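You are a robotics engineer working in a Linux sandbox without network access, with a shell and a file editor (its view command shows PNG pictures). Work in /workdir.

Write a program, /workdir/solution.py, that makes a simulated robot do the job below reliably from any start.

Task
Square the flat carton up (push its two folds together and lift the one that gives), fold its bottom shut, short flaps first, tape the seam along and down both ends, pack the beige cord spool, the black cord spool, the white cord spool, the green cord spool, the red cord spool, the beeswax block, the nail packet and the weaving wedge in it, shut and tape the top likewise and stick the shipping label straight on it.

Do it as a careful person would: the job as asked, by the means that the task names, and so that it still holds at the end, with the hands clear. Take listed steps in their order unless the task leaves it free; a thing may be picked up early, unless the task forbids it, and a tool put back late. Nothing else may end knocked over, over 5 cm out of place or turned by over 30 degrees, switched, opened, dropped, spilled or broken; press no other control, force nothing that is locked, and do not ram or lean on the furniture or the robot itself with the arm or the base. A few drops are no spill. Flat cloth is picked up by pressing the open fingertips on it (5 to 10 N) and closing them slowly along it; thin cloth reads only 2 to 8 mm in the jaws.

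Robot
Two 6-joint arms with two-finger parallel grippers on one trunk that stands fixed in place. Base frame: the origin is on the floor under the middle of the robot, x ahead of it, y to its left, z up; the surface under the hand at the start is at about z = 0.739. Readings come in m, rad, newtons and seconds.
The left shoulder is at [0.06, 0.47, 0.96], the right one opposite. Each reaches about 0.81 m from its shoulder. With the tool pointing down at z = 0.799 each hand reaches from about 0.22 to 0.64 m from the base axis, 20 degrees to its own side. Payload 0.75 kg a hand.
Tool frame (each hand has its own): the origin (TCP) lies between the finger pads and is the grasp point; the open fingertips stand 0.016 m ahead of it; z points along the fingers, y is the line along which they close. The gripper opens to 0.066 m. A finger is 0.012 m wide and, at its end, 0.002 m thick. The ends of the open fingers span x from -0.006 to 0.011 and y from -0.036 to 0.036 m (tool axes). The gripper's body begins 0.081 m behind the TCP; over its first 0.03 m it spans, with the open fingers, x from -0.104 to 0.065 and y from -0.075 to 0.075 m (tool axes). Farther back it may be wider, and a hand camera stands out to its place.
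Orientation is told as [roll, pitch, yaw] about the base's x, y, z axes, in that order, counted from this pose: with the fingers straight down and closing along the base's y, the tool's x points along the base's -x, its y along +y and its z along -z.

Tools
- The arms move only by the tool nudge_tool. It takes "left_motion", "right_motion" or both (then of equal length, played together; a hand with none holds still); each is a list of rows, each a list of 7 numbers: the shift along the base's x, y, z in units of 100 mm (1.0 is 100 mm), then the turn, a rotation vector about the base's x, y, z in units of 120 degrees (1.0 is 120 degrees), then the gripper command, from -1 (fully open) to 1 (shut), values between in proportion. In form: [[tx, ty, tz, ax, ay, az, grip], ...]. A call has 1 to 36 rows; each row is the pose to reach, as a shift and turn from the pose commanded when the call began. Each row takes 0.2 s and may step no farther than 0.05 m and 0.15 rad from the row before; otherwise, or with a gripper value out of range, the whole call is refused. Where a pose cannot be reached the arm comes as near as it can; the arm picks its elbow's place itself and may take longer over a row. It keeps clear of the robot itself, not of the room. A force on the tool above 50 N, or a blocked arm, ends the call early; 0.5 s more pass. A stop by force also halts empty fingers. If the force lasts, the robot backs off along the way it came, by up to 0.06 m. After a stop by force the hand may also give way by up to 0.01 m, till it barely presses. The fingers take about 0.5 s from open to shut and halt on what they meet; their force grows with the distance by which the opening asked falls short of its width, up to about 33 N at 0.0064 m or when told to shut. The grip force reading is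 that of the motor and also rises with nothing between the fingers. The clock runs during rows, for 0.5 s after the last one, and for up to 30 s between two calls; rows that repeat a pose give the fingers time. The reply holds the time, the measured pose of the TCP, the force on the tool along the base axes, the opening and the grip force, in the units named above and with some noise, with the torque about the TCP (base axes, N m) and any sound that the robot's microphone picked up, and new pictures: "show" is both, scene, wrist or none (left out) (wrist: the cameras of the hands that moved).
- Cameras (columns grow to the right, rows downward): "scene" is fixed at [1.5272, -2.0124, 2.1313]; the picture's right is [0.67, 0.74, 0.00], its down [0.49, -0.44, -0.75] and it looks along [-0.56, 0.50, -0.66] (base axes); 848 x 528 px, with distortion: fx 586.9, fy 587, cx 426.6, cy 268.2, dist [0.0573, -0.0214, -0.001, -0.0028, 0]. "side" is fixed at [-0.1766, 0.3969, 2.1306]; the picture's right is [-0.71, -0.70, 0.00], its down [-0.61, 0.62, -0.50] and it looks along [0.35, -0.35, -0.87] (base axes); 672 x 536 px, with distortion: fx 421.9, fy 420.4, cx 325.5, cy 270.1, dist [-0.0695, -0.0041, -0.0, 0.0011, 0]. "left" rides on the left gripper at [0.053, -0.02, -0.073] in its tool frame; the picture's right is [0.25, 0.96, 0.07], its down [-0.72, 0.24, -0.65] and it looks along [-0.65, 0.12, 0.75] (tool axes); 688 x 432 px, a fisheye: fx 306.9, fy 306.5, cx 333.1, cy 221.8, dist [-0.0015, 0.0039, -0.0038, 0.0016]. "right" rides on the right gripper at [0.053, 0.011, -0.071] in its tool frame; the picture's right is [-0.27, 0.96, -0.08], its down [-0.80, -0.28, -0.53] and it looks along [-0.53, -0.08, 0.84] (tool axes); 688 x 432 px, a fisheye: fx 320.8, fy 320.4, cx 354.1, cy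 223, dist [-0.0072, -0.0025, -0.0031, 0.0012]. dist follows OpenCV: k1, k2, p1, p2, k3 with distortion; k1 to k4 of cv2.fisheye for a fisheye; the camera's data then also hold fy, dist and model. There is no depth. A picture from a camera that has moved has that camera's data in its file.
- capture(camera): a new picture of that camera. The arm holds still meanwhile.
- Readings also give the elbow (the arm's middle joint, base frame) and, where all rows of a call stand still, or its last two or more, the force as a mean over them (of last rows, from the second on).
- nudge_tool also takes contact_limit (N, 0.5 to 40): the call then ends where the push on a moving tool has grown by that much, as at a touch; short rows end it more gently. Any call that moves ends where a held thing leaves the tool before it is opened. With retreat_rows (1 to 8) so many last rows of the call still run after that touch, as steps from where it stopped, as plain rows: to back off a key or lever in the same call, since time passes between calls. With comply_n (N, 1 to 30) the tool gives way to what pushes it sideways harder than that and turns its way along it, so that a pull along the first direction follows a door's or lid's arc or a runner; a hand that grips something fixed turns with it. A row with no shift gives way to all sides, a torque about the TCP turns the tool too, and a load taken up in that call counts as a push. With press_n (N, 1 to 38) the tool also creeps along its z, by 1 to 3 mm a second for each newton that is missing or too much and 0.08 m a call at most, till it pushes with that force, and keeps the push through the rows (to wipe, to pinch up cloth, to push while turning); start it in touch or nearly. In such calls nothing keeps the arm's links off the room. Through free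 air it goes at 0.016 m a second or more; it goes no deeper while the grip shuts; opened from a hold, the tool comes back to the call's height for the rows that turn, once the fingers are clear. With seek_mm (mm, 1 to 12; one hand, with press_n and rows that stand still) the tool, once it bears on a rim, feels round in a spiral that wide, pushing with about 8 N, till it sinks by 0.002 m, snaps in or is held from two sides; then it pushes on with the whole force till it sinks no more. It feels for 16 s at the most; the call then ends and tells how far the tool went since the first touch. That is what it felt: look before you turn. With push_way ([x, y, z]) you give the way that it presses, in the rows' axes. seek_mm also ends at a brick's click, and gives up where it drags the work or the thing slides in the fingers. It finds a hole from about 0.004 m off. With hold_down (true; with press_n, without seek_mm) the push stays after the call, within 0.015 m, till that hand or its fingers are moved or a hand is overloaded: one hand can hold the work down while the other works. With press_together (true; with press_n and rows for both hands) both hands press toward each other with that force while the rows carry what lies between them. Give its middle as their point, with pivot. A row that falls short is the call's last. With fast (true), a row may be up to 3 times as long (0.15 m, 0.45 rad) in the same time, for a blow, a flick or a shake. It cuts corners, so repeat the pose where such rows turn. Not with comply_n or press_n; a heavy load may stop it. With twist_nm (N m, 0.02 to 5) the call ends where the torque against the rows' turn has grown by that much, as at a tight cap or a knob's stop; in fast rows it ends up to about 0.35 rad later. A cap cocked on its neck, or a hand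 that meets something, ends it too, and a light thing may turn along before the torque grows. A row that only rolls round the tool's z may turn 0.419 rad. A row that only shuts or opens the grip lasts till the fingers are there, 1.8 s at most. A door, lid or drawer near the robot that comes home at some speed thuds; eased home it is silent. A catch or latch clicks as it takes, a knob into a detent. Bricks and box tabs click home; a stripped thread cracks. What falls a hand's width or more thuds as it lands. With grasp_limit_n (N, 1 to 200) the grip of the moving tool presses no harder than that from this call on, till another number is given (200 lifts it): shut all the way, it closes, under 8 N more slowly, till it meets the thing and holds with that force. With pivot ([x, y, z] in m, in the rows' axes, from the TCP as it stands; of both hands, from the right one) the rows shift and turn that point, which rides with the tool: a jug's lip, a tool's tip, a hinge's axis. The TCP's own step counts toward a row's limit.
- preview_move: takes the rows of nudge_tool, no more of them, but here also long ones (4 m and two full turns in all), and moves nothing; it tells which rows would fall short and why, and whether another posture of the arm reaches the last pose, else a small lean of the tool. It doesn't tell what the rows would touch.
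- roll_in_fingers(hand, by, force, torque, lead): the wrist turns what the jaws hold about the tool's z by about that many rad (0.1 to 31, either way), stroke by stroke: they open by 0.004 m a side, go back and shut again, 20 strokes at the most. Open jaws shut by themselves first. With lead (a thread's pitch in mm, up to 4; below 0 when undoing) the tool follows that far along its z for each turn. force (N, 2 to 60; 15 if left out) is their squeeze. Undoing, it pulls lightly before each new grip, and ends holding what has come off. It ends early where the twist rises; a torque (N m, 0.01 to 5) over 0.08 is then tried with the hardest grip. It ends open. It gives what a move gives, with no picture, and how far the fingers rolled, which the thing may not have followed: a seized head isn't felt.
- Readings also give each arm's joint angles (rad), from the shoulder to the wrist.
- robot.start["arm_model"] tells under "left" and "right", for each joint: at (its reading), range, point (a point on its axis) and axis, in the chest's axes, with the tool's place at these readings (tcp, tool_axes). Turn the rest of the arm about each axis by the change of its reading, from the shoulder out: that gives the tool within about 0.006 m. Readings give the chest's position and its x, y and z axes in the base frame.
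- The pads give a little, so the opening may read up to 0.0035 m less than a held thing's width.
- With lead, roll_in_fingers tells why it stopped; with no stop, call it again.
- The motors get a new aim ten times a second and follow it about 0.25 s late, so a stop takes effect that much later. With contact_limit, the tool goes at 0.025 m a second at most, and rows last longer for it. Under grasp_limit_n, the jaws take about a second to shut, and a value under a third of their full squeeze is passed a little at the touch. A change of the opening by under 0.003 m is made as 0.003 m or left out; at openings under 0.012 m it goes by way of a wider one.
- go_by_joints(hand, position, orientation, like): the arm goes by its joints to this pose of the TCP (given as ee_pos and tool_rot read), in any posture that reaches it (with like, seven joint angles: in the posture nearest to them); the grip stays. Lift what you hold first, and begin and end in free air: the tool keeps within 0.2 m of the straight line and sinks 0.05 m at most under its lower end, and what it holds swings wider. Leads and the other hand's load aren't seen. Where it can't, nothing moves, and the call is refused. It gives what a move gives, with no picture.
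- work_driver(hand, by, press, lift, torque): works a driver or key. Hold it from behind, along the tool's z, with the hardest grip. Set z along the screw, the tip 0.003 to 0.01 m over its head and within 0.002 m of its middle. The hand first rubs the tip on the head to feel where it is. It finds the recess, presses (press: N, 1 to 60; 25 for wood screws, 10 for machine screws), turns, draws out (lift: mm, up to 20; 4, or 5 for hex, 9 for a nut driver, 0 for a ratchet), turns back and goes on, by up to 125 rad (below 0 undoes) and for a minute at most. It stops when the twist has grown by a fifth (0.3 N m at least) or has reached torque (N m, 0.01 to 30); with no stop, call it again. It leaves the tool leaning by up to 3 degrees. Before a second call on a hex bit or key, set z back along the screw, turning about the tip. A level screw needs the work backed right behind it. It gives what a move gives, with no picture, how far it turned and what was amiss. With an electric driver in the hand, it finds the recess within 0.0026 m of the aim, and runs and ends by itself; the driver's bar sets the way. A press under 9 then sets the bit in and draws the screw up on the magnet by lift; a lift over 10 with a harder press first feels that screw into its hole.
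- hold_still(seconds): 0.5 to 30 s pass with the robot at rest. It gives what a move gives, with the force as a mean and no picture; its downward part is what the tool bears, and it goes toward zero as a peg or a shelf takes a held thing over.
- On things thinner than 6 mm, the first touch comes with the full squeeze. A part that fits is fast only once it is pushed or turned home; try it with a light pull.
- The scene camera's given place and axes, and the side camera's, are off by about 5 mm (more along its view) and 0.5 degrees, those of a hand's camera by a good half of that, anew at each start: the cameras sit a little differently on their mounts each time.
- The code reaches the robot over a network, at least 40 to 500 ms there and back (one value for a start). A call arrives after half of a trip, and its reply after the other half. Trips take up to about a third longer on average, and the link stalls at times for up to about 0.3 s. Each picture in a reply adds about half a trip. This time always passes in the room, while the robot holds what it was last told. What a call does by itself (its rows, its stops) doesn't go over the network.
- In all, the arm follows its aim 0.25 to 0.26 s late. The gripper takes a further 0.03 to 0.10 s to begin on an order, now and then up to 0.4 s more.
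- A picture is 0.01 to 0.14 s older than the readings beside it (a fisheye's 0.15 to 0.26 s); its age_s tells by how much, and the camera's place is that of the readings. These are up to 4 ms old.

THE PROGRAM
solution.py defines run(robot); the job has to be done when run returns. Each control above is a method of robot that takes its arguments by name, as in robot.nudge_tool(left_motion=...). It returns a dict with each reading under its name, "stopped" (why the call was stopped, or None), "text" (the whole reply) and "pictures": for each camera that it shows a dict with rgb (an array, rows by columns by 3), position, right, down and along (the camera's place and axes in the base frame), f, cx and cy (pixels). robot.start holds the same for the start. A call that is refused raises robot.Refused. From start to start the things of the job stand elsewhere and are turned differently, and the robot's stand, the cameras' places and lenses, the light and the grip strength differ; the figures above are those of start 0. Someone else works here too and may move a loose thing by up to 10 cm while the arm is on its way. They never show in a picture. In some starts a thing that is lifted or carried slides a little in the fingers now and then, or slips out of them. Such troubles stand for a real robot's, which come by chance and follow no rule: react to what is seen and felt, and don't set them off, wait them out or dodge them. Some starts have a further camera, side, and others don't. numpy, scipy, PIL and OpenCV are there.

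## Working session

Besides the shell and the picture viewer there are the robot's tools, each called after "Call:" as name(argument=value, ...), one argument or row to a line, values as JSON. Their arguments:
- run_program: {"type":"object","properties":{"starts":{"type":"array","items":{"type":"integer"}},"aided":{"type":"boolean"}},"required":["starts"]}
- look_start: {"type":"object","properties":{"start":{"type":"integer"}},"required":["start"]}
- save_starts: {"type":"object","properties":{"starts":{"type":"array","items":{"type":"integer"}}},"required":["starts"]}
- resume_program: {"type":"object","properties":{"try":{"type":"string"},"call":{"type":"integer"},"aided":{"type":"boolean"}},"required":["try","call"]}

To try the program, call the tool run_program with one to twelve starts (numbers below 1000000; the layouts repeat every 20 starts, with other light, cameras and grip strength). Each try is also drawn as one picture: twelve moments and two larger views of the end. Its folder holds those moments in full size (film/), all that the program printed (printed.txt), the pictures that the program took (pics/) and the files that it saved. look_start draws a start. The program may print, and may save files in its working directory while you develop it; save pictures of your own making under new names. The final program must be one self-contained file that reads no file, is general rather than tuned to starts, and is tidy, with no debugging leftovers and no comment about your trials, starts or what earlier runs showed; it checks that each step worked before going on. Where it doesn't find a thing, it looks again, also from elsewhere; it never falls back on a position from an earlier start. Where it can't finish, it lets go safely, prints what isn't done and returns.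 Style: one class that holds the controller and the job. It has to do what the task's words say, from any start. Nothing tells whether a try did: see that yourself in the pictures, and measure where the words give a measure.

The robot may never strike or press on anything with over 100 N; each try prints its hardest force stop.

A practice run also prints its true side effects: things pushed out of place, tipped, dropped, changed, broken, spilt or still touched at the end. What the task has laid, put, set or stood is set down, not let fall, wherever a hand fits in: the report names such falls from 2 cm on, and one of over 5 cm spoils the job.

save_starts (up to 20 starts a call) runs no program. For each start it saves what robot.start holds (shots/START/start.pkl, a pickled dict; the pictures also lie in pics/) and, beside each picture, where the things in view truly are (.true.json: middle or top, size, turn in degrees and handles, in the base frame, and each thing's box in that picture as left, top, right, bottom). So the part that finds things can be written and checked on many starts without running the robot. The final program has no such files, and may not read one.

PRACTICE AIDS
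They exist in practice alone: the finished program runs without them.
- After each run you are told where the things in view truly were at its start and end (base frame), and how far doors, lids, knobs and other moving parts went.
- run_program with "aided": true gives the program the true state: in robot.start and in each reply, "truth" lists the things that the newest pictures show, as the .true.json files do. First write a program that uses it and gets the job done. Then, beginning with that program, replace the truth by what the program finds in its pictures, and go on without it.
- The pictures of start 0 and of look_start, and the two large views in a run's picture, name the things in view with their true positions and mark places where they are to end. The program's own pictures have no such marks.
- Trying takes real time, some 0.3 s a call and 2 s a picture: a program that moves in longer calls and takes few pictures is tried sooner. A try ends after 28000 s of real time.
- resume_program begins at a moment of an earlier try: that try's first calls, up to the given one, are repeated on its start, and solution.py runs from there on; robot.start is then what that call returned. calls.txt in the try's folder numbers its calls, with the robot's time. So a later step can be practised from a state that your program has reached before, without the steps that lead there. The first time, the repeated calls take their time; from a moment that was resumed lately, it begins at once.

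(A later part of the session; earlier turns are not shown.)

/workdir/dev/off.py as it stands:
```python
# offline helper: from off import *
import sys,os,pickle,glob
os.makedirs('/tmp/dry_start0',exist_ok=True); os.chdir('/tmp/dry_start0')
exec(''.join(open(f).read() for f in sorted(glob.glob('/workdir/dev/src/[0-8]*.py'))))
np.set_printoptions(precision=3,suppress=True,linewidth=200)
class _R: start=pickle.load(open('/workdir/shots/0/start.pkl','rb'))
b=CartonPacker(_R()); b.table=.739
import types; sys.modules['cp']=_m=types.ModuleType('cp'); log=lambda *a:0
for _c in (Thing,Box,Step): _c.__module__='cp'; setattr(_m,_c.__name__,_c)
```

```bash
cd /workdir && cat dev/src/70_pack.py dev/src/75_label.py dev/src/80_job.py; cat dev/base3.py; cat dev/mk3.sh dev/f19.py dev/f20.py
```

```text
    # ------------------------------------------------------------------ packing

    def grasp_steps(self, good, height, lean):
        """The way to a good that leaves the hand most room, leaning about as it will in the carton."""
        point, gap = good.foot + height * Z, min(OPEN, LOOKS[good.kind].width + 0.022)
        outward, others = unit((point - self.shoulder["left"]) * [1, 1, 0]), [x for x in self.obstacles()[1:] if x is not good]
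        choices = []
        for turn, reach, share in product(range(0, 360, 15 if good.kind in ROUND else 180), range(0, 33, 8), (0.8, 0.4, 0)):
            R = rot(np.cross(outward, Z), reach) @ rot(Z, good.azimuth + turn) @ rot(Y, share * lean) @ DOWN
            steps = [Step(point + up * Z, R, PAD, gap) for up in (0.1, 0.045, 0)]
            angles = [self.solve("left", step.point - R @ PAD, R, 1) for step in steps]
            if all(q is not None and q[4] > 0.3 and q[2] > 0.75 and abs(q[5]) < 2.8 for q in angles):
                room = min(clearance(hand_points(steps[-1]), others), 0.012)
                choices.append((room - 0.0004 * reach + 0.0003 * share * abs(lean) - 0.001 * abs(angles[0][5]), steps))
        if not choices:
            raise Trouble(f"the {good.kind} is out of reach")
        return max(choices, key=lambda choice: choice[0])[1]

    def pick(self, name, height):
        good = self.goods[name]
        if good.match < 0.4:
            raise Trouble(f"the {name} is not to be seen")
        grasp = self.grasp_steps(good, height, SLOTS[name][3])
        self.ready("left", grasp)
        self.move(left=grasp[1], speed=0.1)
        seen, = self.spot([self.view("left")], good.kind, good.foot[:2, None] + [-0.02, 0.02]); log(name, good.foot, round(good.match, 2), seen.foot - good.foot, round(seen.match, 2))
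        if seen.match < 0.4 or norm(seen.foot - good.foot) > 0.012:
            if not self.failures:
                raise Trouble(f"the {name} is not where it was")
            seen = good
        self.move(left=[step._replace(point=step.point + 0.7 * (seen.foot - good.foot)) for step in grasp[1:]])
        width = self.grip("left", 0, hold=6, grasp_limit_n=20 if name in CORDS else 12); log('width', width)
        if not 0.8 < width / LOOKS[good.kind].width < 1.28:
            raise Trouble(f"the fingers missed the {name}")
        self.move(left=grasp[0]._replace(gap=None), speed=0.08)
        return width

    def slot(self, name, height, share=1.0):
        """The hand over a good's place, leaning so that its body stays midway between the flaps."""
        box, (along, across, _, lean) = self.box, SLOTS[name]
        R = rot(box.s, -590 * across * share / np.cos(np.radians(0.8 * lean))) @ rot(box.n, lean * share) @ tool_axes(-Z, box.n)
        return Step(box.point(along * share, across * share, height - box.rim[2]), R, PAD)

    def pack(self, name):
        if not self.goods:
            self.bring(*PACKING_PLACE)
            self.goods = self.find_goods(self.look("left", GOODS_LOOKS))
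        self.park("right")
        look, (_, across, bearer, _) = LOOKS[kind_of(name)], SLOTS[name]
        height = look.height - 0.017 if name in CORDS else max(0.01, look.height - 0.013)
        floor = self.table + BOARD + (LOOKS[kind_of(bearer)].height if bearer else 0) + HINGE_STEP
        above = self.slot(name, self.box.rim[2] + FLAP + 0.06, 0.6)
        down = [self.slot(name, floor + height + 4 * abs(across) * look.width + up) for up in (0.1, 0.02, 0)]
        between = above._replace(point=self.box.point(0.17, 0.03, FLAP + 0.07))
        width = self.pick(name, height)
        self.ready("left", [between, above] + down)
        self.move(left=[above, down[0]], speed=0.12)
        self.move(left=down[1], speed=0.06)
        self.move(left=down[2]._replace(push=-2 * Z), speed=0.03, hold=1); self.dbg()
        self.grip("left", min(OPEN, width + 0.012))
        self.packed.append(name)
        del self.goods[name]
        self.move(left=self.slot(name, down[2].point[2] + 0.028, 0.78)); self.dbg()
        self.move(left=above, speed=0.12); self.inbox()
        self.move(left=between, speed=0.12)

    # ------------------------------------------------------------------ labelling

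    def flat_label(self, x):
        corners = np.array([[1, 1, 0], [-1, 1, 0], [-1, -1, 0], [1, -1, 0]]) * LOOKS["label"][:3] / 2
        return outlines([corners @ rot(Z, x[3]).T + x[:3]], 48)

    def take_label(self, then):
        """Pinch the end of the label that stands out over the feeder, as flatly as the hand's room allows, and peel it off."""
        views = self.look("right", TOOL_LOOKS[1:])
        self.tools = self.find_tools(views)
        guess = [*self.tools[0].foot + LOOKS["label"].height * Z, self.tools[0].azimuth]
        place, match = self.fit(views, whiteness, self.flat_label, guess, [0.01, 0.01, 0.003, 10], 15); log('label', place, place - guess, match)
        if match < 0.4:
            raise Trouble("the label is not to be seen on its feeder")

        def pinch(pitch, back, up, gap=0.0):
            return Step(place[:3] - (0.041 + back) * heading(place[3]) + up * Z, pointing(place[3], pitch, 90), gap=gap)

        def room(pitch):
            return min(0.008, *(clearance(hand_points(pinch(pitch, back, 0, 0.026)), self.tools[1::2]) for back in (0, 0.035)))

        pitch = max(range(22, 39, 4), key=room); log('pitch', pitch, room(pitch))
        take = [pinch(pitch, back, up, 0.026) for back, up in ((0.05, 0.08), (0.035, 0.002), (0, 0))]
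        peel = [pinch(pitch, back, up) for back, up in ((0.01, 0.005), (0.04, 0.05), (0.04, 0.15))]
        self.ready("right", take + peel + then)
        self.move(right=take[1])
        self.level("right"); self.view("right")
        self.move(right=take[2], speed=0.03)
        log(self.grip("right", 0, hold=5, grasp_limit_n=200))
        self.move(right=peel[:2], speed=0.03); self.tlabel()
        self.move(right=[peel[2], then[0]], speed=0.1)

    def label_is_on(self):
        views = [view for hand in HANDS for view in self.look(hand, BOX_LOOKS[:1])]
        guess = [*self.box.point(0, LABEL_ACROSS, BOARD), self.box.azimuth]
        found, match = self.fit(views, whiteness, self.flat_label, guess, [0.02, 0.02, 0.003, 10], 25); log('on', found - guess, match); self.tlabel(); self.dbg()
        return match > 0.5

    def label(self):
        def lay(along, up, gap=0.0):
            return Step(self.box.point(along, LABEL_ACROSS, BOARD + up), pointing(self.box.azimuth, 30, 90), gap=gap)

        def press(along, up, force=0.0):
            return Step(self.box.point(along, LABEL_ACROSS, BOARD + up), pointing(self.box.azimuth + 180, 65), gap=0.04, push=-force * Z)

        def dab(*places):
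            for along in places:
                self.move(left=[press(along, 0.012), press(along, 0, 6), press(along, 0, 6), press(along, 0.012)])

        self.bring(*TURNING_PLACE)
        if self.failures and self.label_is_on():
            return
        down = [lay(-0.045, 0.11), lay(-0.041, 0.04), lay(-0.041, 0.008)]
        self.take_label(down)
        self.move(right=down[1], speed=0.03)
        self.move(right=down[2], speed=0.02)
        self.ready("left", [press(0.04, 0.08), press(0, 0)])
        dab(0.04, 0.015)
        self.move(left=[press(-0.005, 0.012), press(-0.005, 0, 8)])
        self.move(right=[lay(-0.041, 0.01, 0.012), lay(-0.08, 0.01, 0.012)], speed=0.02)
        self.move(right=lay(-0.16, 0.08, 0.012), speed=0.1)
        dab(-0.005, -0.028, -0.048)
        self.move(left=press(0, 0.1), speed=0.1)
        if not self.label_is_on():
            raise Trouble("the label is not on the carton")

    # ------------------------------------------------------------------ the job

    def withdraw(self):
        """Put down what the hands hold and take them clear of the work."""
        for hand in HANDS:
            self.hop(hand, self.joints(hand))
        if self.has_gun:
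            self.move(right=self.here("right", 0.03 * Z))
            self.gun_sits_well()
            self.return_gun()
        for hand in HANDS:
            self.grip(hand, max(self.gap[hand], min(OPEN, self.reading[hand + "_finger_gap"] + 0.012)))
            with suppress(Trouble):
                self.move(**{hand: self.here(hand, 0.05 * Z - 0.04 * self.here(hand).R[:, 2])})
            self.park(hand)
        self.goods = {}

    def attempt(self, step):
        for self.failures in range(ATTEMPTS):
            try:
                if self.failures:
                    self.withdraw()
                step()
                return True
            except (Trouble, self.robot.Refused) as trouble:
                self.note(trouble)
        with suppress(Trouble, self.robot.Refused):
            self.withdraw()
        return False

    def steps(self):
        return [("find the things", self.survey), ("square the carton up", self.square_up), ("fold the bottom", self.fold),
                ("tape the bottom", self.tape), ("turn the carton over", self.turn_over),
                *((f"pack the {name}", partial(self.pack, name)) for name in SLOTS),
                ("fold the top", self.fold), ("tape the top", self.tape), ("stick the label on", self.label)]

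    def work(self):
        steps = self.steps()
        while steps and self.attempt(steps[0][1]):
            del steps[0]
        if steps:
            print("Not done:", ", ".join(name for name, _ in steps))

import pickle, os, time, sys, copy
np.set_printoptions(precision=3,suppress=True,linewidth=200)
LOG=open('log.txt','w',buffering=1)
def log(*a): print(*a,file=LOG)
STATE={}; PICS=[]
class Link:
    def __init__(s,r,b): s.r=r; s.b=b; s.start=r.start; s.Refused=getattr(r,'Refused',Trouble)
    def __getattr__(s,name):
        def f(**k):
            b=s.b; o=getattr(s.r,name)(**k); b.n+=1
            if 'truth' in o: b.T={t['name'].replace('flat carton ',''):t for t in o['truth'] or []}
            if name=='capture':
                c=k['camera']; PICS.append((c,{k:v for k,v in b.reading.items() if k!='pictures'},o))
            else:
                b.reading=o
                for l in o['text'].split('\n'):
                    if l and not l.startswith(('left_','right_','time','chest','left joints allow','right joints allow','stops so far','heard: rip','heard: snap')): log('   TEXT #%d:'%b.n,l)
            b.keep(); return o
        return f
class B(CartonPacker):
    def __init__(s,robot):
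        s.n=0; s.dry=getattr(robot,'dry',0) is True; s.st=int(os.getcwd().split('start')[-1].split('_')[0])
        S=robot.start
        if 'arm_model' not in S:
            S['arm_model']=pickle.load(open(f'/workdir/shots/{s.st%20}/start.pkl','rb'))['arm_model']
        if 'left_joint angles' not in S: S.update({k:v for k,v in pickle.load(open(f'/workdir/shots/{s.st%20}/start.pkl','rb')).items() if k not in S})
        s.T={t['name'].replace('flat carton ',''):t for t in S.get('truth') or []}
        super().__init__(Link(robot,s))
    def calib(s):
        C=pickle.load(open('/workdir/dev/calib.pkl','rb'))[s.st]; s.offset={h:C[h][:6] for h in HANDS}; s.F=C['F']; s.table=s.F[0][2]
        s.aim={h:s.joints(h) for h in HANDS}
    def keep(s): STATE[s.n]=copy.deepcopy({k:v for k,v in s.__dict__.items() if k not in('robot','reading','dry','views')}|{'reading':{k:v for k,v in s.reading.items() if k!='pictures'}})
    def resume(s,run,n):
        d=pickle.load(open(f'/workdir/runs/{run}/state.pkl','rb'))[n]
        if 'off' in d:
            d['offset']=d.pop('off'); d['load']={h:(d['w'][h],d['com']) for h in HANDS}; d['table']=d['F'][0][2]
        s.__dict__.update(d); s.keep()
    def say(s,*hs):
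        for h in hs:
            p,R=s.pose(h); log('#%d'%s.n,h[0],'t%.0f'%s.reading['time'],p+R@s.at[h],'e',(s.miss(h)*1000).round().astype(int),np.degrees(log_rot(R@s.here(h).R.T)).round(1),'F',np.round(s.reading[h+'_wrist_force']).astype(int),'gap%.0f'%(s.reading[h+'_finger_gap']*1000),'q',s.joints(h).round(1))
    def mv(s,**k): s.move(**k); s.say(*[h for h in HANDS if h in k]); s.truth()
    def cap(s,*cs):
        for c in cs:
            if not s.dry: s.robot.capture(camera=c)
    def truth(s):
        T=s.T; c=T.get('flat carton',{}); i=T.get('inside',{})
        log('   TRUTH',c.get('tilt'),i.get('top'),i.get('yaw'),' '.join('%s=%.0f'%(n[0]+n.split()[1][0].upper(),t['now']) for n,t in T.items() if 'now' in t and abs(t['now'])>.5))
        for k,t in T.items():
            if 'tape' in k and 'gun' not in k: log('   ',t)
    def note(s,e):
        import traceback; log('TROUBLE #%d'%s.n,[(f.name,f.lineno) for f in traceback.extract_tb(e.__traceback__)][1:4],repr(e)[:200])
    def inbox(b):
        b.cap('left')
        if 'inside' not in b.T: return
        i=b.T['inside']; box=Box(np.array([*i['top'][:2],b.table]),(i['yaw']-60)%180+60)
        log('  ',i['top'][:2],i['yaw'],*['%s(%d,%d,%d;%d)'%(n[:3],*(np.array([box.s,box.n,Z])@(b.T[n]['centre']-box.rim)*1000),b.T[n]['tilt']) for n in b.packed if n in b.T])
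    def tlabel(b):
        t=b.T.get('shipping label'); log('  #%d LABEL'%b.n,t and [t[k] for k in('centre','size','yaw','tilt','foot_top_z')])
    def go(b,first=0,last=99):
        for k,(name,step) in list(enumerate(b.steps()))[first:last]:
            seen=b.seen_at==b.reading['time']; b.robot.hold_still(seconds=.5); b.seen_at=seen and b.reading['time']; log('== STEP %d %s #%d t%.0f pic%d'%(k,name,b.n,b.reading['time'],len(PICS)))
            if not b.attempt(step): break
    def tgun(s):
        g=s.T.get('red tape gun')
        if g:
            p,R=s.pose('right'); log('     true c',R.T@(g['centre']-p),'h',*[R.T@(np.array(h)-p) for h in g.get('handles',[])])
def run(robot):
    b=B(robot)
    try: exp(b); log('END',b.n)
    except Exception as e:
        import traceback; log('FAIL #%d'%b.n,[(f.name,f.lineno) for f in traceback.extract_tb(e.__traceback__)][1:],repr(e)[:300])
    finally:
        if not b.dry:
            pickle.dump(STATE,open('state.pkl','wb')); pickle.dump((PICS,[]),open('log.pkl','wb'))
            for i,(c,_,o) in enumerate(PICS): cv2.imwrite('c%02d_%s.jpg'%(i,c),o['pictures'][c]['rgb'][...,::-1])
def _dbg(s):
    T=s.T; i=T.get('inside',{}); I=lambda v:(v*1000).round().astype(int)
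    log('#%d L%d'%(s.n,sys._getframe(1).f_lineno),'l',I(s.miss('left')),'r',I(s.miss('right')),T.get('flat carton',{}).get('tilt'),i.get('top'),i.get('yaw'),' '.join(sorted('%s=%.0f'%(n[0]+n.split()[1][0].upper(),t['now']) for n,t in T.items() if 'now' in t and abs(t['now'])>.5 and abs(t['now']-90)>.6)))
B.dbg=_dbg
import types; sys.modules['cp']=_m=types.ModuleType('cp')
for _c in (Thing,Box,Step): _c.__module__='cp'; setattr(_m,_c.__name__,_c)
def _troll(s,tag=''):
    g=s.T.get('red tape gun'); i=s.T.get('inside')
    if i: s.tb=Box(np.array([*i['top'][:2],s.box.rim[2]+.0015]),(i['yaw']-60)%180+60)
    if not g or not hasattr(s,'tb'): return log('no truth')
    h,c=np.array(g['handles'][0]),np.array(g['centre']); R=s.pose('right')[1]; from scipy.optimize import least_squares as ls
    f=lambda w:np.r_[(R@exp_rot(w)@[.094,-.0152,0]-c+h)*1000,np.degrees(np.arccos(-(R@exp_rot(w))[2,2]))-g['tilt'],w[0]*100]
    w=ls(f,np.zeros(3)).x; G=R@exp_rot(w); M=np.array([s.tb.s,s.tb.n,Z]); I=lambda v:(v*1000).round().astype(int); M2=np.array([s.box.s,s.box.n,Z])
    if tag=='get': return I(M@(h+G@(ROLLER+.05*X)-s.tb.point(up=BOARD)))
    log('#%d'%s.n,tag,'aim',I(M2@(s.here('right').point-s.box.point(up=BOARD))),'miss',I(M2@s.miss('right')),'true',I(M@(h+G@(ROLLER+.05*X)-s.tb.point(up=BOARD))),'piv,tw',np.degrees(w[1:]).round().astype(int),'tilt',g['tilt']-90,s.sounds.count('rip'),'snap'*s.sounds.count('snap'))
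B.troll=_troll
cd /workdir; cat dev/src/[0-8]*.py dev/base3.py dev/$1.py > solution.py; python3 dev/dry3.py $2
def exp(b):
    if not b.dry: b.go()
def exp(b):
    b.resume('069_start20',141); box=b.box; s,n=box.s,box.n
    def plug(point): return Step(point, rot(s, 8) @ rot(n, -20) @ tool_axes(-Z, -s), fingertip(-1), OPEN)
    def backstop(point): return Step(point, rot(n, 33) @ tool_axes(-Z, s), fingertip(1), OPEN)
    b.cap('left','right')
    for a in range(0,61,10):
        b.move(left=plug(box.on_flap(s,a,.07)),right=backstop(box.on_flap(-s,a,np.interp(a,[30,90],[.06,.052]))),speed=.04); b.dbg()
        if a in(0,20,40): b.cap('left','right')
```

```bash
cd /workdir && cat runs/069_start24/log.txt | cut -c1-220 | head -70; cat dev/tr.py dev/lg.sh dev/s.sh dev/ed.py
```

```text
== STEP 0 find the things #1 t1 pic0
cal [  0.463   0.075   0.73  -17.723] 0.9363270777479893
== STEP 1 square the carton up #90 t224 pic26
room [ 0.4    0.085  0.73  -0.   ] 0.0057359917264785155
#95 L693 l [-1  0 -4] r [ 3 -2 -1] 0 [0.401, 0.088, 0.819] -102.0 bW=178 lW=2 rW=2
flat [  0.449   0.08    0.73  -11.681   2.   ] 0.93
#108 L719 l [-2  1  3] r [0 0 1] 0 [0.401, 0.088, 0.819] -102.0 lW=2 rW=2
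#109 L721 l [ 1 -2  0] r [4 0 0] 0 [0.401, 0.088, 0.819] -102.0 lW=2 rW=2
#109 L724 l [ 1 -2  0] r [4 0 0] 0 [0.401, 0.088, 0.819] -102.0 lW=2 rW=2
#110 L724 l [9 8 0] r [ 9 -4  0] 0 [0.401, 0.088, 0.819] -102.0 bW=178 lW=2 rW=2
#111 L726 l [5 1 0] r [5 1 0] 0 [0.401, 0.088, 0.819] -102.0 bW=178 lW=2 rW=2
   TEXT #112: stopped in row 5 (left hand): the arm was blocked; the commanded pose is now the measured one
TROUBLE #112 [('square_up', 761), ('crack_open', 726), ('both', 456)] Trouble('stopped in row 5 (left hand): the arm was blocked; the commanded pose is now the measured one')
flat [  0.446   0.08    0.73  -10.584   2.   ] 0.93
room [ 0.4    0.085  0.73  -0.   ] 0.006
#134 L693 l [-2  0 -4] r [1 0 1] 0 [0.384, 0.086, 0.819] -96.0 bW=178 lW=2 rW=2
flat [ 0.431  0.083  0.73  -5.735  2.   ] 0.84
#147 L719 l [-1  0  4] r [ 0 -1  1] 0 [0.384, 0.086, 0.819] -96.0 lW=2 rW=2
#148 L721 l [4 0 2] r [ 3  0 -1] 0 [0.384, 0.086, 0.819] -96.0 lW=2 rW=2
#150 L724 l [4 0 0] r [ 5  0 -1] 0 [0.384, 0.086, 0.819] -96.0 lW=2 rW=2
#151 L724 l [ 9  7 -1] r [ 9 -4  0] 0 [0.384, 0.085, 0.819] -96.0 bW=178 lW=2 rW=2
#152 L726 l [ 5  1 -1] r [5 1 0] 0 [0.384, 0.085, 0.819] -96.0 bW=178 lW=2 rW=2
#153 L726 l [5 0 0] r [ 5  1 -1] 0 [0.385, 0.085, 0.819] -96.0 bW=178 lW=2 rW=2
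#154 L731 l [ 3 -1  0] r [1 2 3] 0 [0.379, 0.062, 0.819] -96.0 bW=149 lW=31 rW=31
span 0.41129099498056737 0.39609415049138996
#155 L766 l [2 0 0] r [ 2 -2  2] 1 [0.339, -0.044, 0.823] -91.0 bW=89 lW=91 rW=91
#156 L746 l [-1 -2 -2] r [0 1 1] 0 [0.339, -0.081, 0.819] -92.0 bW=142 lW=38
#158 L748 l [ 1 -1  1] r [-1  1 -1] 0 [0.339, -0.081, 0.819] -92.0 bW=142 lW=38
#159 L789 l [ 1 -1  1] r [ 1 -1 -1] 0 [0.339, -0.08, 0.819] -92.0 bW=165 lW=15 rW=15
#162 L793 l [ -7 -11   1] r [-5  9  2] 0 [0.339, -0.08, 0.819] -92.0 bW=165 lW=15 rW=15
#163 L795 l [ 2 -6  5] r [-18  19  -3] 0 [0.339, -0.08, 0.819] -92.0 bW=165 fT=1 lW=15
#164 L796 l [1 0 4] r [-1  1 -4] 0 [0.339, -0.08, 0.819] -92.0 bW=165 fT=1
== STEP 2 fold the bottom #165 t472 pic32
box [0.377, -0.074, 120.022, 98.39, -19.237, 4.266, 13.959, 4.189] 0.23
#177 L650 l [ 0 -1 -2] r [-1 -1  1] None [0.339, -0.08, 0.819] -92.0 bW=165
TROUBLE #177 [('fold', 802), ('bring', 862), ('find_box', 652)] Trouble('the carton is not to be seen')
box [0.378, -0.082, 116.51, 93.836, 90.0, 82.712, 90.066, 90.288] 0.22
#199 L650 l [-2 -1  0] r [-1  1  2] None [0.339, -0.08, 0.819] -92.0 bW=165
TROUBLE #199 [('fold', 802), ('bring', 862), ('find_box', 652)] Trouble('the carton is not to be seen')
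box [0.377, -0.073, 120.324, 98.745, -18.024, 0.797, 14.889, 4.542] 0.23
#221 L650 l [-2 -1  1] r [-1  0  0] None [0.339, -0.08, 0.819] -92.0 bW=165
TROUBLE #221 [('fold', 802), ('bring', 862), ('find_box', 652)] Trouble('the carton is not to be seen')
box [0.378, -0.073, 120.294, 98.361, -17.254, 6.71, 13.734, 4.978] 0.23
#243 L650 l [0 0 0] r [ 0 -1  0] None [0.339, -0.08, 0.819] -92.0 bW=165
TROUBLE #243 [('fold', 802), ('bring', 862), ('find_box', 652)] Trouble('the carton is not to be seen')
END 253
# tr.py run a b : per call truth of box and hands
import sys; sys.path.insert(0,'/workdir/dev')
from off import *
S=pickle.load(open(f'/workdir/runs/{sys.argv[1]}/state.pkl','rb')); I=lambda v:str((np.array(v)*1000).round().astype(int).tolist()).replace(' ','')
for n in range(int(sys.argv[2]),int(sys.argv[3])+1):
    b.__dict__.update(S[n]); T=b.T; i=T.get('inside',{})
    print(n,'t%.0f'%b.reading['time'],*['%s%s%s F%s g%.0f'%(h[0],I(b.here(h).point-b.table*Z),I(b.miss(h)),I(np.array(b.reading[h+'_wrist_force'])/1000),b.reading[h+'_finger_gap']*1000) for h in HANDS if len(sys.argv)<5 or h[0] in sys.argv[4]],i and I(i['top']),i.get('yaw'),T.get('flat carton',{}).get('tilt'),*sorted('%s=%.0f'%(n[0]+n.split()[1][0].upper(),t['now']) for n,t in T.items() if 'now' in t and abs(t['now'])>.5 and abs(t['now']-90)>.6))
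# lg.sh run from-pattern to-pattern : squeezed log
sed -n "/$2/,/$3/p" /workdir/runs/$1/log.txt | tr -s ' ' | sed 's/\[ /[/g; s/ None//g' | cut -c1-${W:-160}
cd /workdir; date +%H:%M; n=$(ls -d runs/*|sort|tail -1|cut -d_ -f1); for d in ${n}_*; do echo; echo $d; grep -E '^(==|TROUBLE|FAIL|END|SOUNDS)' $d/log.txt | sed -E 's/^== STEP ([0-9]+) .* (#[0-9]+) t([0-9]+) pic([0-9]+)/S\1\2p\4/; s/,? rip/r/g; s/[]['"'"'(),]//g' | cut -c1-170 | tr '\n' ' '; done
def sub(f,a,b):
    import glob; f=glob.glob('/workdir/dev/src/'+f+'*')[0] if f[0].isdigit() else '/workdir/dev/'+f
    s=open(f).read(); assert s.count(a)==1,(f,a,s.count(a)); open(f,'w').write(s.replace(a,b))
```

```bash
cd /workdir && for s in 20 21 23 26 28; do echo "--- $s"; awk '/STEP 1 /{p=1} /STEP 2 /{p=0} p' runs/069_start$s/log.txt | cut -c1-160; done | grep -v "^#.*L4[0-9][0-9] zzz" | head -120
```

```text
--- 20
== STEP 1 square the carton up #90 t212 pic26
room [ 0.4    0.085  0.738 -0.   ] 0.006
#95 L693 l [-2  1 -5] r [ 1 -2 -3] 0 [0.36, 0.085, 0.828] -89.0 bW=178 lW=2 rW=2
flat [ 0.401  0.084  0.738 -0.     2.   ] 0.91
#108 L719 l [-1  2  1] r [ 0 -1  2] 0 [0.36, 0.085, 0.828] -89.0 lW=2 rW=2
#109 L721 l [ 1 -2  1] r [ 2 -1  0] 0 [0.36, 0.085, 0.828] -89.0 lW=2 rW=2
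#110 L724 l [ 2 -3  1] r [ 2 -1  0] 0 [0.36, 0.085, 0.828] -89.0 lW=2 rW=2
#111 L724 l [ 8  5 -1] r [ 8 -6  0] 0 [0.36, 0.084, 0.828] -89.0 bW=178 lW=2 rW=2
#112 L726 l [ 4 -2 -1] r [4 0 0] 0 [0.36, 0.084, 0.828] -90.0 bW=178 lW=2 rW=2
#113 L726 l [ 4 -2  0] r [5 1 1] 0 [0.362, 0.084, 0.828] -90.0 bW=178 lW=2 rW=2
#114 L731 l [ 3 -1  2] r [2 1 1] 1 [0.36, 0.061, 0.829] -90.0 bW=149 lW=31 rW=31
span 0.40910908541106483 0.3962314740710357
#115 L766 l [ 3 -1  1] r [ 1 -1  2] 2 [0.348, -0.041, 0.832] -90.0 bW=88 lW=92 rW=92
#116 L746 l [ 2  4 -7] r [ 2 -1  1] 46 [0.349, -0.133, 0.887] -90.0 bW=45 lW=135 rW=135
#118 L748 l [2 1 1] r [1 3 5] 0 [0.35, -0.038, 0.828] -90.0 bW=89 lW=91 rW=91
#119 L789 l [1 0 1] r [1 1 0] 0 [0.351, -0.039, 0.828] -89.0 lW=89 rW=89
#122 L793 l [ 5 -1 -1] r [4 0 1] 1 [0.353, -0.019, 0.829] -89.0 lW=81 rW=81
#123 L795 l [ 2 -1  2] r [3 0 1] 90 [0.387, -0.016, 0.921] -60.0 lW=88 rW=88
#124 L796 l [-2  2  4] r [ 0 -1 -5] 90 [0.387, -0.016, 0.92] -60.0 lW=88 rW=88
--- 21
== STEP 1 square the carton up #90 t200 pic26
room [0.4   0.085 0.736 0.   ] 0.006
#94 L693 l [ 0 -2 -1] r [-1 -2 -4] 0 [0.352, 0.093, 0.826] -89.0 bW=178 lW=2 rW=2
flat [0.403 0.087 0.736 0.151 2.   ] 0.92
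#107 L719 l [0 1 4] r [-1 -1  2] 0 [0.352, 0.093, 0.826] -89.0 lW=2 rW=2
#108 L721 l [ 6 -2  2] r [4 1 1] 0 [0.352, 0.093, 0.826] -89.0 bW=178 lW=2 rW=2
#110 L724 l [ 4 -1 -1] r [4 2 1] 0 [0.352, 0.093, 0.826] -89.0 bW=178 lW=2 rW=2
#111 L724 l [11  7 -1] r [ 9 -7 -1] 0 [0.351, 0.09, 0.827] -89.0 bW=178 lW=2 rW=2
#112 L726 l [ 6  1 -1] r [ 5 -1  0] 0 [0.351, 0.09, 0.827] -89.0 bW=178 lW=2 rW=2
#113 L726 l [ 6  1 -1] r [ 5 -1  0] 0 [0.351, 0.09, 0.827] -89.0 bW=178 lW=2 rW=2
#114 L731 l [4 2 0] r [ 2 -1 -1] 0 [0.349, 0.068, 0.827] -89.0 bW=150 lW=30 rW=30
span 0.41343474749382647 0.4004201755404053
#115 L766 l [4 1 1] r [ 1 -1  2] 2 [0.336, -0.039, 0.83] -89.0 bW=88 lW=92 rW=92
#116 L746 l [ 7  7 -7] r [ 3 -2  2] 45 [0.338, -0.13, 0.886] -90.0 bW=45 lW=135 rW=135
#118 L748 l [ 1 -1  1] r [1 2 3] 0 [0.335, -0.037, 0.827] -89.0 bW=88 lW=92 rW=92
#119 L789 l [ 1 -1  0] r [ 0  1 -1] 0 [0.338, -0.053, 0.826] -88.0 lW=98 rW=98
#122 L793 l [11  4  2] r [ 6 -3  2] 0 [0.344, -0.044, 0.826] -89.0 lW=94 rW=94
#123 L795 l [ 0 -1  2] r [ 3 -3  0] 90 [0.378, -0.017, 0.922] -61.0 lW=89 rW=89
#124 L796 l [1 0 5] r [ 0 -1 -6] 90 [0.377, -0.015, 0.919] -61.0 
--- 23
== STEP 1 square the carton up #90 t193 pic26
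room [ 0.4    0.055  0.742 -0.   ] 0.0054
#94 L693 l [-3  2 -5] r [-2 -2 -4] 0 [0.363, 0.057, 0.831] -90.0 bW=178 lW=2 rW=2
flat [ 0.403  0.057  0.742 -0.961  2.   ] 0.88
#107 L719 l [-2  2  1] r [1 0 3] 0 [0.363, 0.057, 0.831] -90.0 lW=2 rW=2
#108 L721 l [ 1 -1  1] r [2 1 1] 0 [0.363, 0.057, 0.831] -90.0 lW=2 rW=2
#112 L724 l [ 1 -1  0] r [3 1 0] 0 [0.363, 0.057, 0.831] -90.0 lW=2 rW=2
#113 L724 l [ 9  8 -1] r [ 9 -8 -1] 0 [0.363, 0.056, 0.831] -90.0 bW=178 lW=2 rW=2
#114 L726 l [6 1 0] r [ 5 -2 -1] 0 [0.364, 0.056, 0.831] -90.0 bW=178 lW=2 rW=2
#115 L726 l [ 6  1 -1] r [ 6 -1  0] 0 [0.364, 0.056, 0.831] -90.0 bW=178 lW=2 rW=2
#116 L731 l [4 1 1] r [ 3 -1  3] 0 [0.362, 0.032, 0.832] -90.0 bW=149 lW=31 rW=31
span 0.4139745817327242 0.4006030026481326
#117 L766 l [3 3 1] r [ 3 -3  2] 2 [0.349, -0.044, 0.835] -89.0 bW=88 lW=92 rW=92
#118 L746 l [  7   8 -10] r [ 3 -3  4] 45 [0.351, -0.135, 0.891] -91.0 bW=45 lW=135 rW=135
#120 L748 l [3 2 0] r [2 2 4] 1 [0.349, -0.043, 0.832] -89.0 bW=88 lW=92 rW=92
#121 L789 l [ 1 -2  0] r [ 2 -1  0] 0 [0.351, -0.069, 0.831] -90.0 lW=102 rW=102
#124 L793 l [7 1 2] r [ 7 -4  2] 0 [0.356, -0.022, 0.832] -90.0 lW=82 rW=81
#125 L795 l [-1 -2  3] r [ 6 -3  3] 90 [0.383, -0.019, 0.924] -59.0 lW=86 rW=86
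#126 L796 l [-1  1  5] r [ 1  0 -5] 90 [0.383, -0.019, 0.924] -59.0 lW=86 rW=86
--- 26
== STEP 1 square the carton up #90 t193 pic26
room [ 0.37   0.085  0.742 -0.   ] 0.004799999999999999
#95 L693 l [-3  1 -3] r [ 0 -3 -2] 0 [0.338, 0.086, 0.832] -91.0 bW=178 lW=2 rW=2
flat [ 0.381  0.09   0.742 -0.427  2.   ] 0.92
#108 L719 l [2 0 1] r [-1 -1  1] 0 [0.338, 0.086, 0.832] -91.0 lW=2 rW=2
#109 L721 l [3 0 1] r [3 0 1] 0 [0.338, 0.086, 0.832] -91.0 lW=2 rW=2
#110 L724 l [3 0 0] r [3 0 1] 0 [0.338, 0.086, 0.832] -91.0 lW=2 rW=2
#111 L724 l [ 8  6 -1] r [ 8 -5  0] 0 [0.338, 0.085, 0.832] -91.0 bW=178 lW=2 rW=2
#112 L726 l [ 4  1 -1] r [5 0 0] 0 [0.338, 0.085, 0.832] -91.0 bW=178 lW=2 rW=2
#113 L726 l [ 4  1 -1] r [5 0 0] 0 [0.339, 0.085, 0.832] -91.0 bW=178 lW=2 rW=2
#114 L731 l [5 2 0] r [2 2 2] 0 [0.337, 0.063, 0.832] -92.0 bW=149 lW=31 rW=31
span 0.41245254084368577 0.39878626699796227
#115 L766 l [2 2 0] r [ 2 -1  3] 1 [0.343, -0.045, 0.836] -91.0 bW=89 lW=91 rW=91
#116 L746 l [ 6  5 -8] r [ 2 -3  0] 46 [0.343, -0.139, 0.891] -92.0 bW=45 lW=135 rW=135
#118 L748 l [1 0 0] r [0 2 2] 0 [0.343, -0.045, 0.832] -91.0 bW=89 lW=91 rW=91
#119 L789 l [ 1  0 -1] r [2 0 1] 0 [0.346, -0.062, 0.832] -90.0 lW=98 rW=98
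#122 L793 l [10  4  2] r [ 6 -3  2] 0 [0.351, -0.05, 0.832] -91.0 lW=92 rW=92
#123 L795 l [1 0 3] r [ 6 -2  3] 90 [0.382, -0.026, 0.927] -62.0 
#124 L796 l [-1  0  2] r [ 0  1 -6] 90 [0.381, -0.024, 0.924] -62.0 
--- 28
== STEP 1 square the carton up #90 t205 pic26
room [ 0.4    0.07   0.743 -0.   ] 0.0057
#94 L693 l [-1  1 -3] r [-2 -1 -3] 0 [0.36, 0.072, 0.832] -90.0 bW=178 lW=2 rW=2
flat [ 0.403  0.07   0.743 -0.148  2.   ] 0.89
#106 L719 l [-3  0  2] r [-2 -1  1] 0 [0.36, 0.072, 0.832] -90.0 lW=2 rW=2
#107 L721 l [ 2 -1  1] r [2 1 1] 0 [0.36, 0.072, 0.832] -90.0 lW=2 rW=2
#110 L724 l [ 3 -1  1] r [ 3  1 -1] 0 [0.36, 0.072, 0.832] -90.0 lW=2 rW=2
#111 L724 l [10  6  0] r [ 8 -6 -1] 0 [0.36, 0.07, 0.832] -90.0 bW=178 lW=2 rW=2
#112 L726 l [5 0 1] r [ 5 -1  0] 0 [0.361, 0.07, 0.833] -90.0 bW=178 lW=2 rW=2
#113 L726 l [6 0 1] r [ 6 -1  0] 0 [0.362, 0.069, 0.832] -90.0 bW=178 lW=2 rW=2
#114 L731 l [5 0 2] r [4 0 4] 0 [0.361, 0.046, 0.832] -90.0 bW=149 lW=31 rW=31
span 0.41322741072572305 0.39823598579460395
#115 L766 l [3 1 1] r [ 0 -1  2] 1 [0.345, -0.041, 0.835] -90.0 bW=88 lW=92 rW=92
#116 L746 l [ 6  5 -5] r [ 3 -4  1] 46 [0.348, -0.134, 0.891] -90.0 bW=45 lW=135 rW=135
#118 L748 l [2 0 0] r [0 1 2] 0 [0.345, -0.04, 0.832] -90.0 bW=88 lW=92 rW=92
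#119 L789 l [ 1 -2  0] r [1 0 0] 0 [0.347, -0.052, 0.832] -89.0 lW=94 rW=94
#122 L793 l [7 2 1] r [ 4 -2  1] 0 [0.351, -0.02, 0.832] -90.0 lW=82 rW=82
#123 L795 l [1 0 1] r [ 5 -3  3] 90 [0.385, -0.02, 0.925] -61.0 
#124 L796 l [0 1 4] r [ 0  0 -7] 90 [0.384, -0.019, 0.924] -61.0 lW=89 rW=89
```

```bash
cd /workdir && ls runs/072*/ | head -20; ls -d runs/07*; f=$(ls runs/072*/solution.py 2>/dev/null); [ -n "$f" ] && sed -n '/^def exp(b)/,$p' $f; cat runs/072*/log.txt | tr -s ' ' | sed 's/\[ /[/g' | cut -c1-120 | head -90
```

```text
calls.txt
film
film.png
log.pkl
log.txt
printed.txt
solution.py
state.pkl
runs/070_start26
runs/071_start26
runs/072_start26
runs/073_start20
def exp(b):
    b.resume('069_start26',220); B.troll=lambda *a:0
    def snd(): s=b.sounds; b.sounds=''; return (s.replace('rip','r').replace('snap','S').replace(',','').replace(' ',''))
    def go(*p,k=2,**o): b.roll(*p,**o); return '%d'%_troll(b,'get')[k]+snd()
    def to(*p):
        s=b.with_gun(b.roller(*p))[0]; b.swing('right',b.nearest('right',s.point-s.R@s.at,s.R,np.array([.7,0,1.8,0,0,0]))); return snd()
    snd()
    def last(F,lean):
        b.roll((0.12, .012, 30), (0.146, .012, lean), (0.146, -0.012, lean), speed=0.05)
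        log('last',F,lean,snd(),*[go((.136,-.012,lean,-f),hold=2,left=b.side_hold(0,16,f/2)) for f in range(2,F+1)],'|',*[go((.136,-u,lean,-F)) for u in np.arange(.017,.06,.005)],'|',*[go((.136,-.057,l,-F),spin=.2) for l in range(lean-5,38,-5)])
        b.roll((.14, -0.057, 45), (0.166, -0.03, 45), (0.166, 0.06, 25), left=b.side_hold(0, 16), speed=0.08)
        b.move(right=b.with_gun(Step(b.box.point(0, -0.03, 0.07), pointing(b.box.azimuth - 90, -15), ROLLER), b.roller(-0.166, 0.04, -25)), speed=0.12); log(snd())
    def first(F,lean):
        b.roll((-0.156, -0.04, lean), speed=0.06)
        log('first',F,lean,*[go((-.132,-.04,lean,f),hold=2) for f in range(2,F+1)],'|',*[go((-.132,u,lean,F)) for u in np.arange(-.035,-.004,.005)],'|',go((-.143,-.005,lean),(-.143,.024,-25),(-.108,.024,14),k=0),go((-.108,.008,14,0,10),hold=1,k=0))
    log('top',*[go((a,.004,np.interp(a,[0,.112],[14,24]),1,10),k=0) for a in np.arange(-.028,.113,.02)]); last(6,58)
    first(6,-38)
    log('top',*[go((a,.004,np.interp(a,[0,.112],[14,24]),1,10),k=0,speed=.012) for a in (-.03,.04,.112)]); last(6,68)
    first(6,-50)
top -46r -28r -4r 11r 32r 53r 71r 91r
last 6 58 -9 -9 -9 -10 -18 | -17 -20 -27 -31 -37 -42 -47 -53 -57 | -66 -65 -64S

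first 6 -38 -52 -53 -54 -55 -55 | -55 -50 -44 -38 -35 -29 -24 | -117 -119r
top -127 -20rrr 59rrrr
last 6 68 -15 -15 -17Sr -18 -28r | -29 -34 -37 -44r -47 -51 -58 -64 -70 | -78 -77 -78 -71 -66
S
first 6 -50 -64 -66 -66 -68 -68 | -68 -65 -61 -57 -51 -48 -41 | -120 -138
END 305
```

```bash
cd /workdir && cat dev/tl.py; python3 dev/tl.py 069_start28:0 069_start21:0 069_start23:1 | cut -c1-1500; python3 dev/tc.py '069*' ; cat dev/tc.py
```

```text
# tl.py run k : compact roller log of the k-th taping
import sys,re
for a in sys.argv[1:]:
    run,k=a.split(':'); t=open(f'/workdir/runs/{run}/log.txt').read().split('\nhover')[int(k)+1].split('SOUNDS')[0].split('TROUBLE')[0]; print(a)
    for l in t.split('\n'):
        l=re.sub(r'\[ ','[',re.sub(' +',' ',l))
        if l.startswith('gun'): print(l)
        m=re.match(r'#(\d+) (\(.*\))? ?aim \[(\S+) \S+ (\S+)\] miss (\[.*\]) true (\[.*\]) piv,tw (\[.*\]) tilt (\S+) (\d+) ?(\w*)',l)
        if m: g=m.groups(); print(g[0],(g[1] or '').replace(' ',''),g[2],g[3],'m'+g[4],'t'+g[5],g[6],'r'+g[8],'S'*(len(g[9])//4))
069_start28:0
gun [-0. 1. 2.] [-1. -5. -0.] 0.68
209  -166 40 m[0 0 0] t[-172 18 41] [-5 -2] r0 
210 (-38,) -156 -36 m[0 -2 -2] t[-163 1 -40] [-5 -2] r0 
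211 (-38,3) -136 -36 m[5 2 -9] t[-137 3 -47] [-5 -2] r0 
212 (-38,5) -130 -36 m[1 0 -9] t[-137 4 -49] [-5 -3] r0 
213 (-38,6.5) -130 -36 m[1 0 -9] t[-138 4 -52] [-5 -3] r1 
214 (-38,6.5) -130 4 m[5 1 -14] t[-138 6 -19] [-6 -5] r2 
215 (-38,6.5) -130 8 m[5 1 -15] t[-137 5 -13] [-6 -4] r3 
216 (-38,6.5) -130 12 m[5 1 -13] t[-138 5 -10] [-6 -5] r3 
217 (-38,6.5) -130 16 m[15 3 -1] t[-127 9 5] [-6 -5] r4 
218 (-28,0,7) -104 12 m[6 -1 -2] t[-103 6 10] [-7 -1] r4 
219 (14,0,7) -104 12 m[5 -1 -5] t[-103 7 10] [-7 -1] r5 
220 (14,1,7) -50 7 m[-2 -1 -1] t[-55 6 10] [-6 -1] r7 
222 (16,1,7) 30 7 m[0 -1 -1] t[24 4 10] [-5 -2] r9 
223 (24,1,7) 112 7 m[1 0 -1] t[109 7 10] [-6 -1] r11 
224 (58,) 146 -16 m[5 0 0] t[150 7 -9] [-5 -1] r11 
225 (58,-3) 136 -16 m[-1 1 -10] t[136 8 -21] [-5 -1] r12 
226 (58,-5) 135 -16 m[0 1 -10] t[137 9 -22] [-6 0] r12 
227 (58,-5,1) 135 -42 m[-1 1 -5] t[136 10 -42] [-6 0] r12 
228 (48,-5) 135 -42 m[-5 2 -9] t[136 11 -50] [-6 2] r12 
229 (43,-5) 135 -42 m[-4 2 -8] t[137 11 -49] [-6 2] r12 S
230 (25,) 166 60 m[1 1 -3] t[171 9 59] [-6 2] r12 S
069_start21:0
gun [0. -0. 1.] [-2. -3. -0.] 0.8
209  -166 40 m[1 1 2] t[-174 19 41] [-4 -1] r0 
210 (-38,) -156 -36 m[0 0 1] t[-164 10 -36] [-4 -1] r0 
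211 (-38,3) -136 -36 m[5 0 -9] t[-140 9 -47] [-3 -2] r0 
212 (-38,5) -131 -36 m[3 0 -9] t[-138 16 -50] [-6 -3] r0 
213 (-38,6.5) -131 -36 m[4 0 -9] t[-138 16 -50] [-6 -3] r1 
214 (-38,6.5) -131 4 m[5 1 -14] t[-139 19 -15] [-7 -3] r1 
215 (-38,6.5) -131 8 m[5 1 -13] t[-138 21 -10] [-7 -3] r1 
216 (-38,6.5) -131 12 m[5 1 -14] t[-138 19 -8] [-7 -4] r1 
217 (-38,6.5) -131 16 m[12 3 -4] t[-131 21 7] [-7 -3] r1 
218 (-28,0,7) -104 12 m[5 -1 -2] t[-106 15 10] [-6 -1] r2 S
219 (14,0,7) -104 12 m[6 -1 -3] t[-100 13 12] [-6 0] r3 S
220 (14,1,7) -50 9 m[-1 -2 0] t[-54 13 12] [-7 0] r5 S
222 (16,1,7) 30 9 m[0 0 0] t[27 16 12] [-6 0] r7 S
223 (24,1,7) 112 9 m[0 0 1] t[108 15 12] [-6 -1] r8 SS
224 (58,) 146 -16 m[4 0 -1] t[149 14 -14] [-6 -1] r9 SS
225 (58,-3) 136 -16 m[0 1 -10] t[133 16 -23] [-6 -1] r9 SS
226 (58,-5) 135 -16 m[-1 1 -10] t[135 15 -24] [-6 0] r9 SS
227 (58,-6.5) 135 -16 m[-3 2 -10] t[134 13 -27] [-6 1] r9 SS
228 (58,-8) 135 -16 m[-8 2 -11] t[134 13 -32] [-6 3] r10 SS
229 (58,-8,1) 135 -42 m[-10 2 -6] t[134 13 -55] [-6 4] r11 SS
230 (48,-8) 135 -42 m[-13 2 -10] t[135 13 -60] [-6 5] r11 SSS
231 (25,) 166 60 m[1 1 -5] t[179 13 54] [-6 5] r11 SSS
069_start23:1
gun [-1. 0. 3.] [-2. -2. -0.] 0.64
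303  -166 40 m[1 2 3] t[-173 17 39] [-2 -2] r4 S
304 (-38,) -156 -36 m[-1 1 0] t[-163 9 -40] [-2 -1] r0 
305 (-38,3) -136 -36 m[4 0 -8] t[-139 9 -50] [-2 -2] r0 
306 (-38,5) -132 -36 m[0 -1 -9] t[-139 8 -50] [-2 -2] r0 
307 (-38,6.5) -132 -36 m[1 1 -10] t[-139 9 -52] [-2 -2] r1 
308 (-38,6.5) -132 4 m[1 1 -14] t[-138 9 -16] [-2 -2] r2 
309 (-38,6.5) -132 8 m[1 1 -14] t[-139 10 -14] [-2 -2] r2 
310 (-38,6.5) -132 12 m[1 1 -15] t[-139 9 -9] [-2 -2] r2 
311 (-38,6.5) -132 16 m[8 3 -5] t[-132 13 5] [-2 -2] r3 
312 (-38,6.5) -132 20 m[35 8 -3] t[-104 19 10] [-3 -2] r3 
313 (-28,0,7) -104 12 m[7 0 2] t[-103 7 10] [-2 -2] r3 
314 (14,0,7) -104 12 m[6 -1 -2] t[-102 4 10] [-1 -1] r4 
315 (14,1,7) -50 10 m[-2 -2 0] t[-56 3 11] [-1 -1] r6 
317 (16,1,7) 30 10 m[0 -1 0] t[27 3 10] [-1 -1] r8 
318 (24,1,7) 112 10 m[-2 1 0] t[107 5 10] [-1 -2] r10 
319 (58,) 146 -16 m[3 -1 0] t[150 2 -14] [-1 -2] r10 
320 (58,-3) 136 -16 m[-2 0 -8] t[134 4 -21] [-1 -2] r10 
321 (58,-5) 134 -16 m[0 0 -7] t[134 4 -21] [-1 -2] r10 
322 (58,-6.5) 134 -16 m[0 0 -8] t[135 4 -24] [-1 -1] r11 
323 (58,-6.5,1) 134 -42 m[-1 3 -5] t[136 6 -48] [-1 -1] r12 
324 (48,-6.5) 134 -42 m[0 1 -10] t[135 3 -50] [0 -1] r12 
325 (43,-6.5) 134 -42 m[0 1 -8] t[136 4 -51] [0 -1] r12 S
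326 (25,) 166 60 m[3 3 -3] t[170 5 57] [0 -1] r12 S
# unwrapped tape views at every wall check of the runs given
import sys; sys.path.insert(0,'/workdir/dev')
from vv import *
import re,warnings; warnings.simplefilter('ignore'); I=[]
for run in sys.argv[1:]:
  for run in sorted(glob.glob('/workdir/runs/'+run)):
    run=run.split('/')[-1]; L=pickle.load(open(f'/workdir/runs/{run}/log.pkl','rb'))[0]; S=pickle.load(open(f'/workdir/runs/{run}/state.pkl','rb')); C=S[max(S)]
    b.offset,b.mount,b.table=C['offset'],C['mount'],C['table']; b.shoulder=C['shoulder']
    def V(i):
        c,o,r=L[i]; b.reading=o; b.robot.hold_still=lambda seconds:o; b.robot.capture=lambda camera:r; return b.view(c)
    for p,(c,o,r) in enumerate(L):
        if c!='right' or abs(np.array(o['right_joint angles'])[JOINTS]+b.offset[c]-WALL_LOOK).max()>.06: continue
        box=[s['box'] for s in S.values() if s['reading']['time']==o['time']][0]; vs=[V(i) for i in range(p-5,p+1)]; rows=[]
        for e,v in((1,[vs[4]]),(0,vs[:4]),(-1,[vs[5]])):
            Q=[(e*.1237,-u) for u in np.arange(0,.07,.002)[::-e]] if e else [(a,BOARD) for a in np.arange(.12,-.12,-.002)]
            P=np.array([[box.point(a,c,u) for c in np.arange(-.08,.081,.002)] for a,u in Q]); rows.append(np.nanmedian([sample(x.colour,b.project(x,P)) for x in v],0))
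        im=np.nan_to_num(np.vstack(rows)).astype('u1')[...,::-1].copy(); cv2.putText(im,run.split('start')[1]+'bt'[int(box.rim[2]<.88)],(0,60),0,.35,(255,255,255),1); im[:,-1]=0; I.append(im)
tile(I,min(len(I),14))
```

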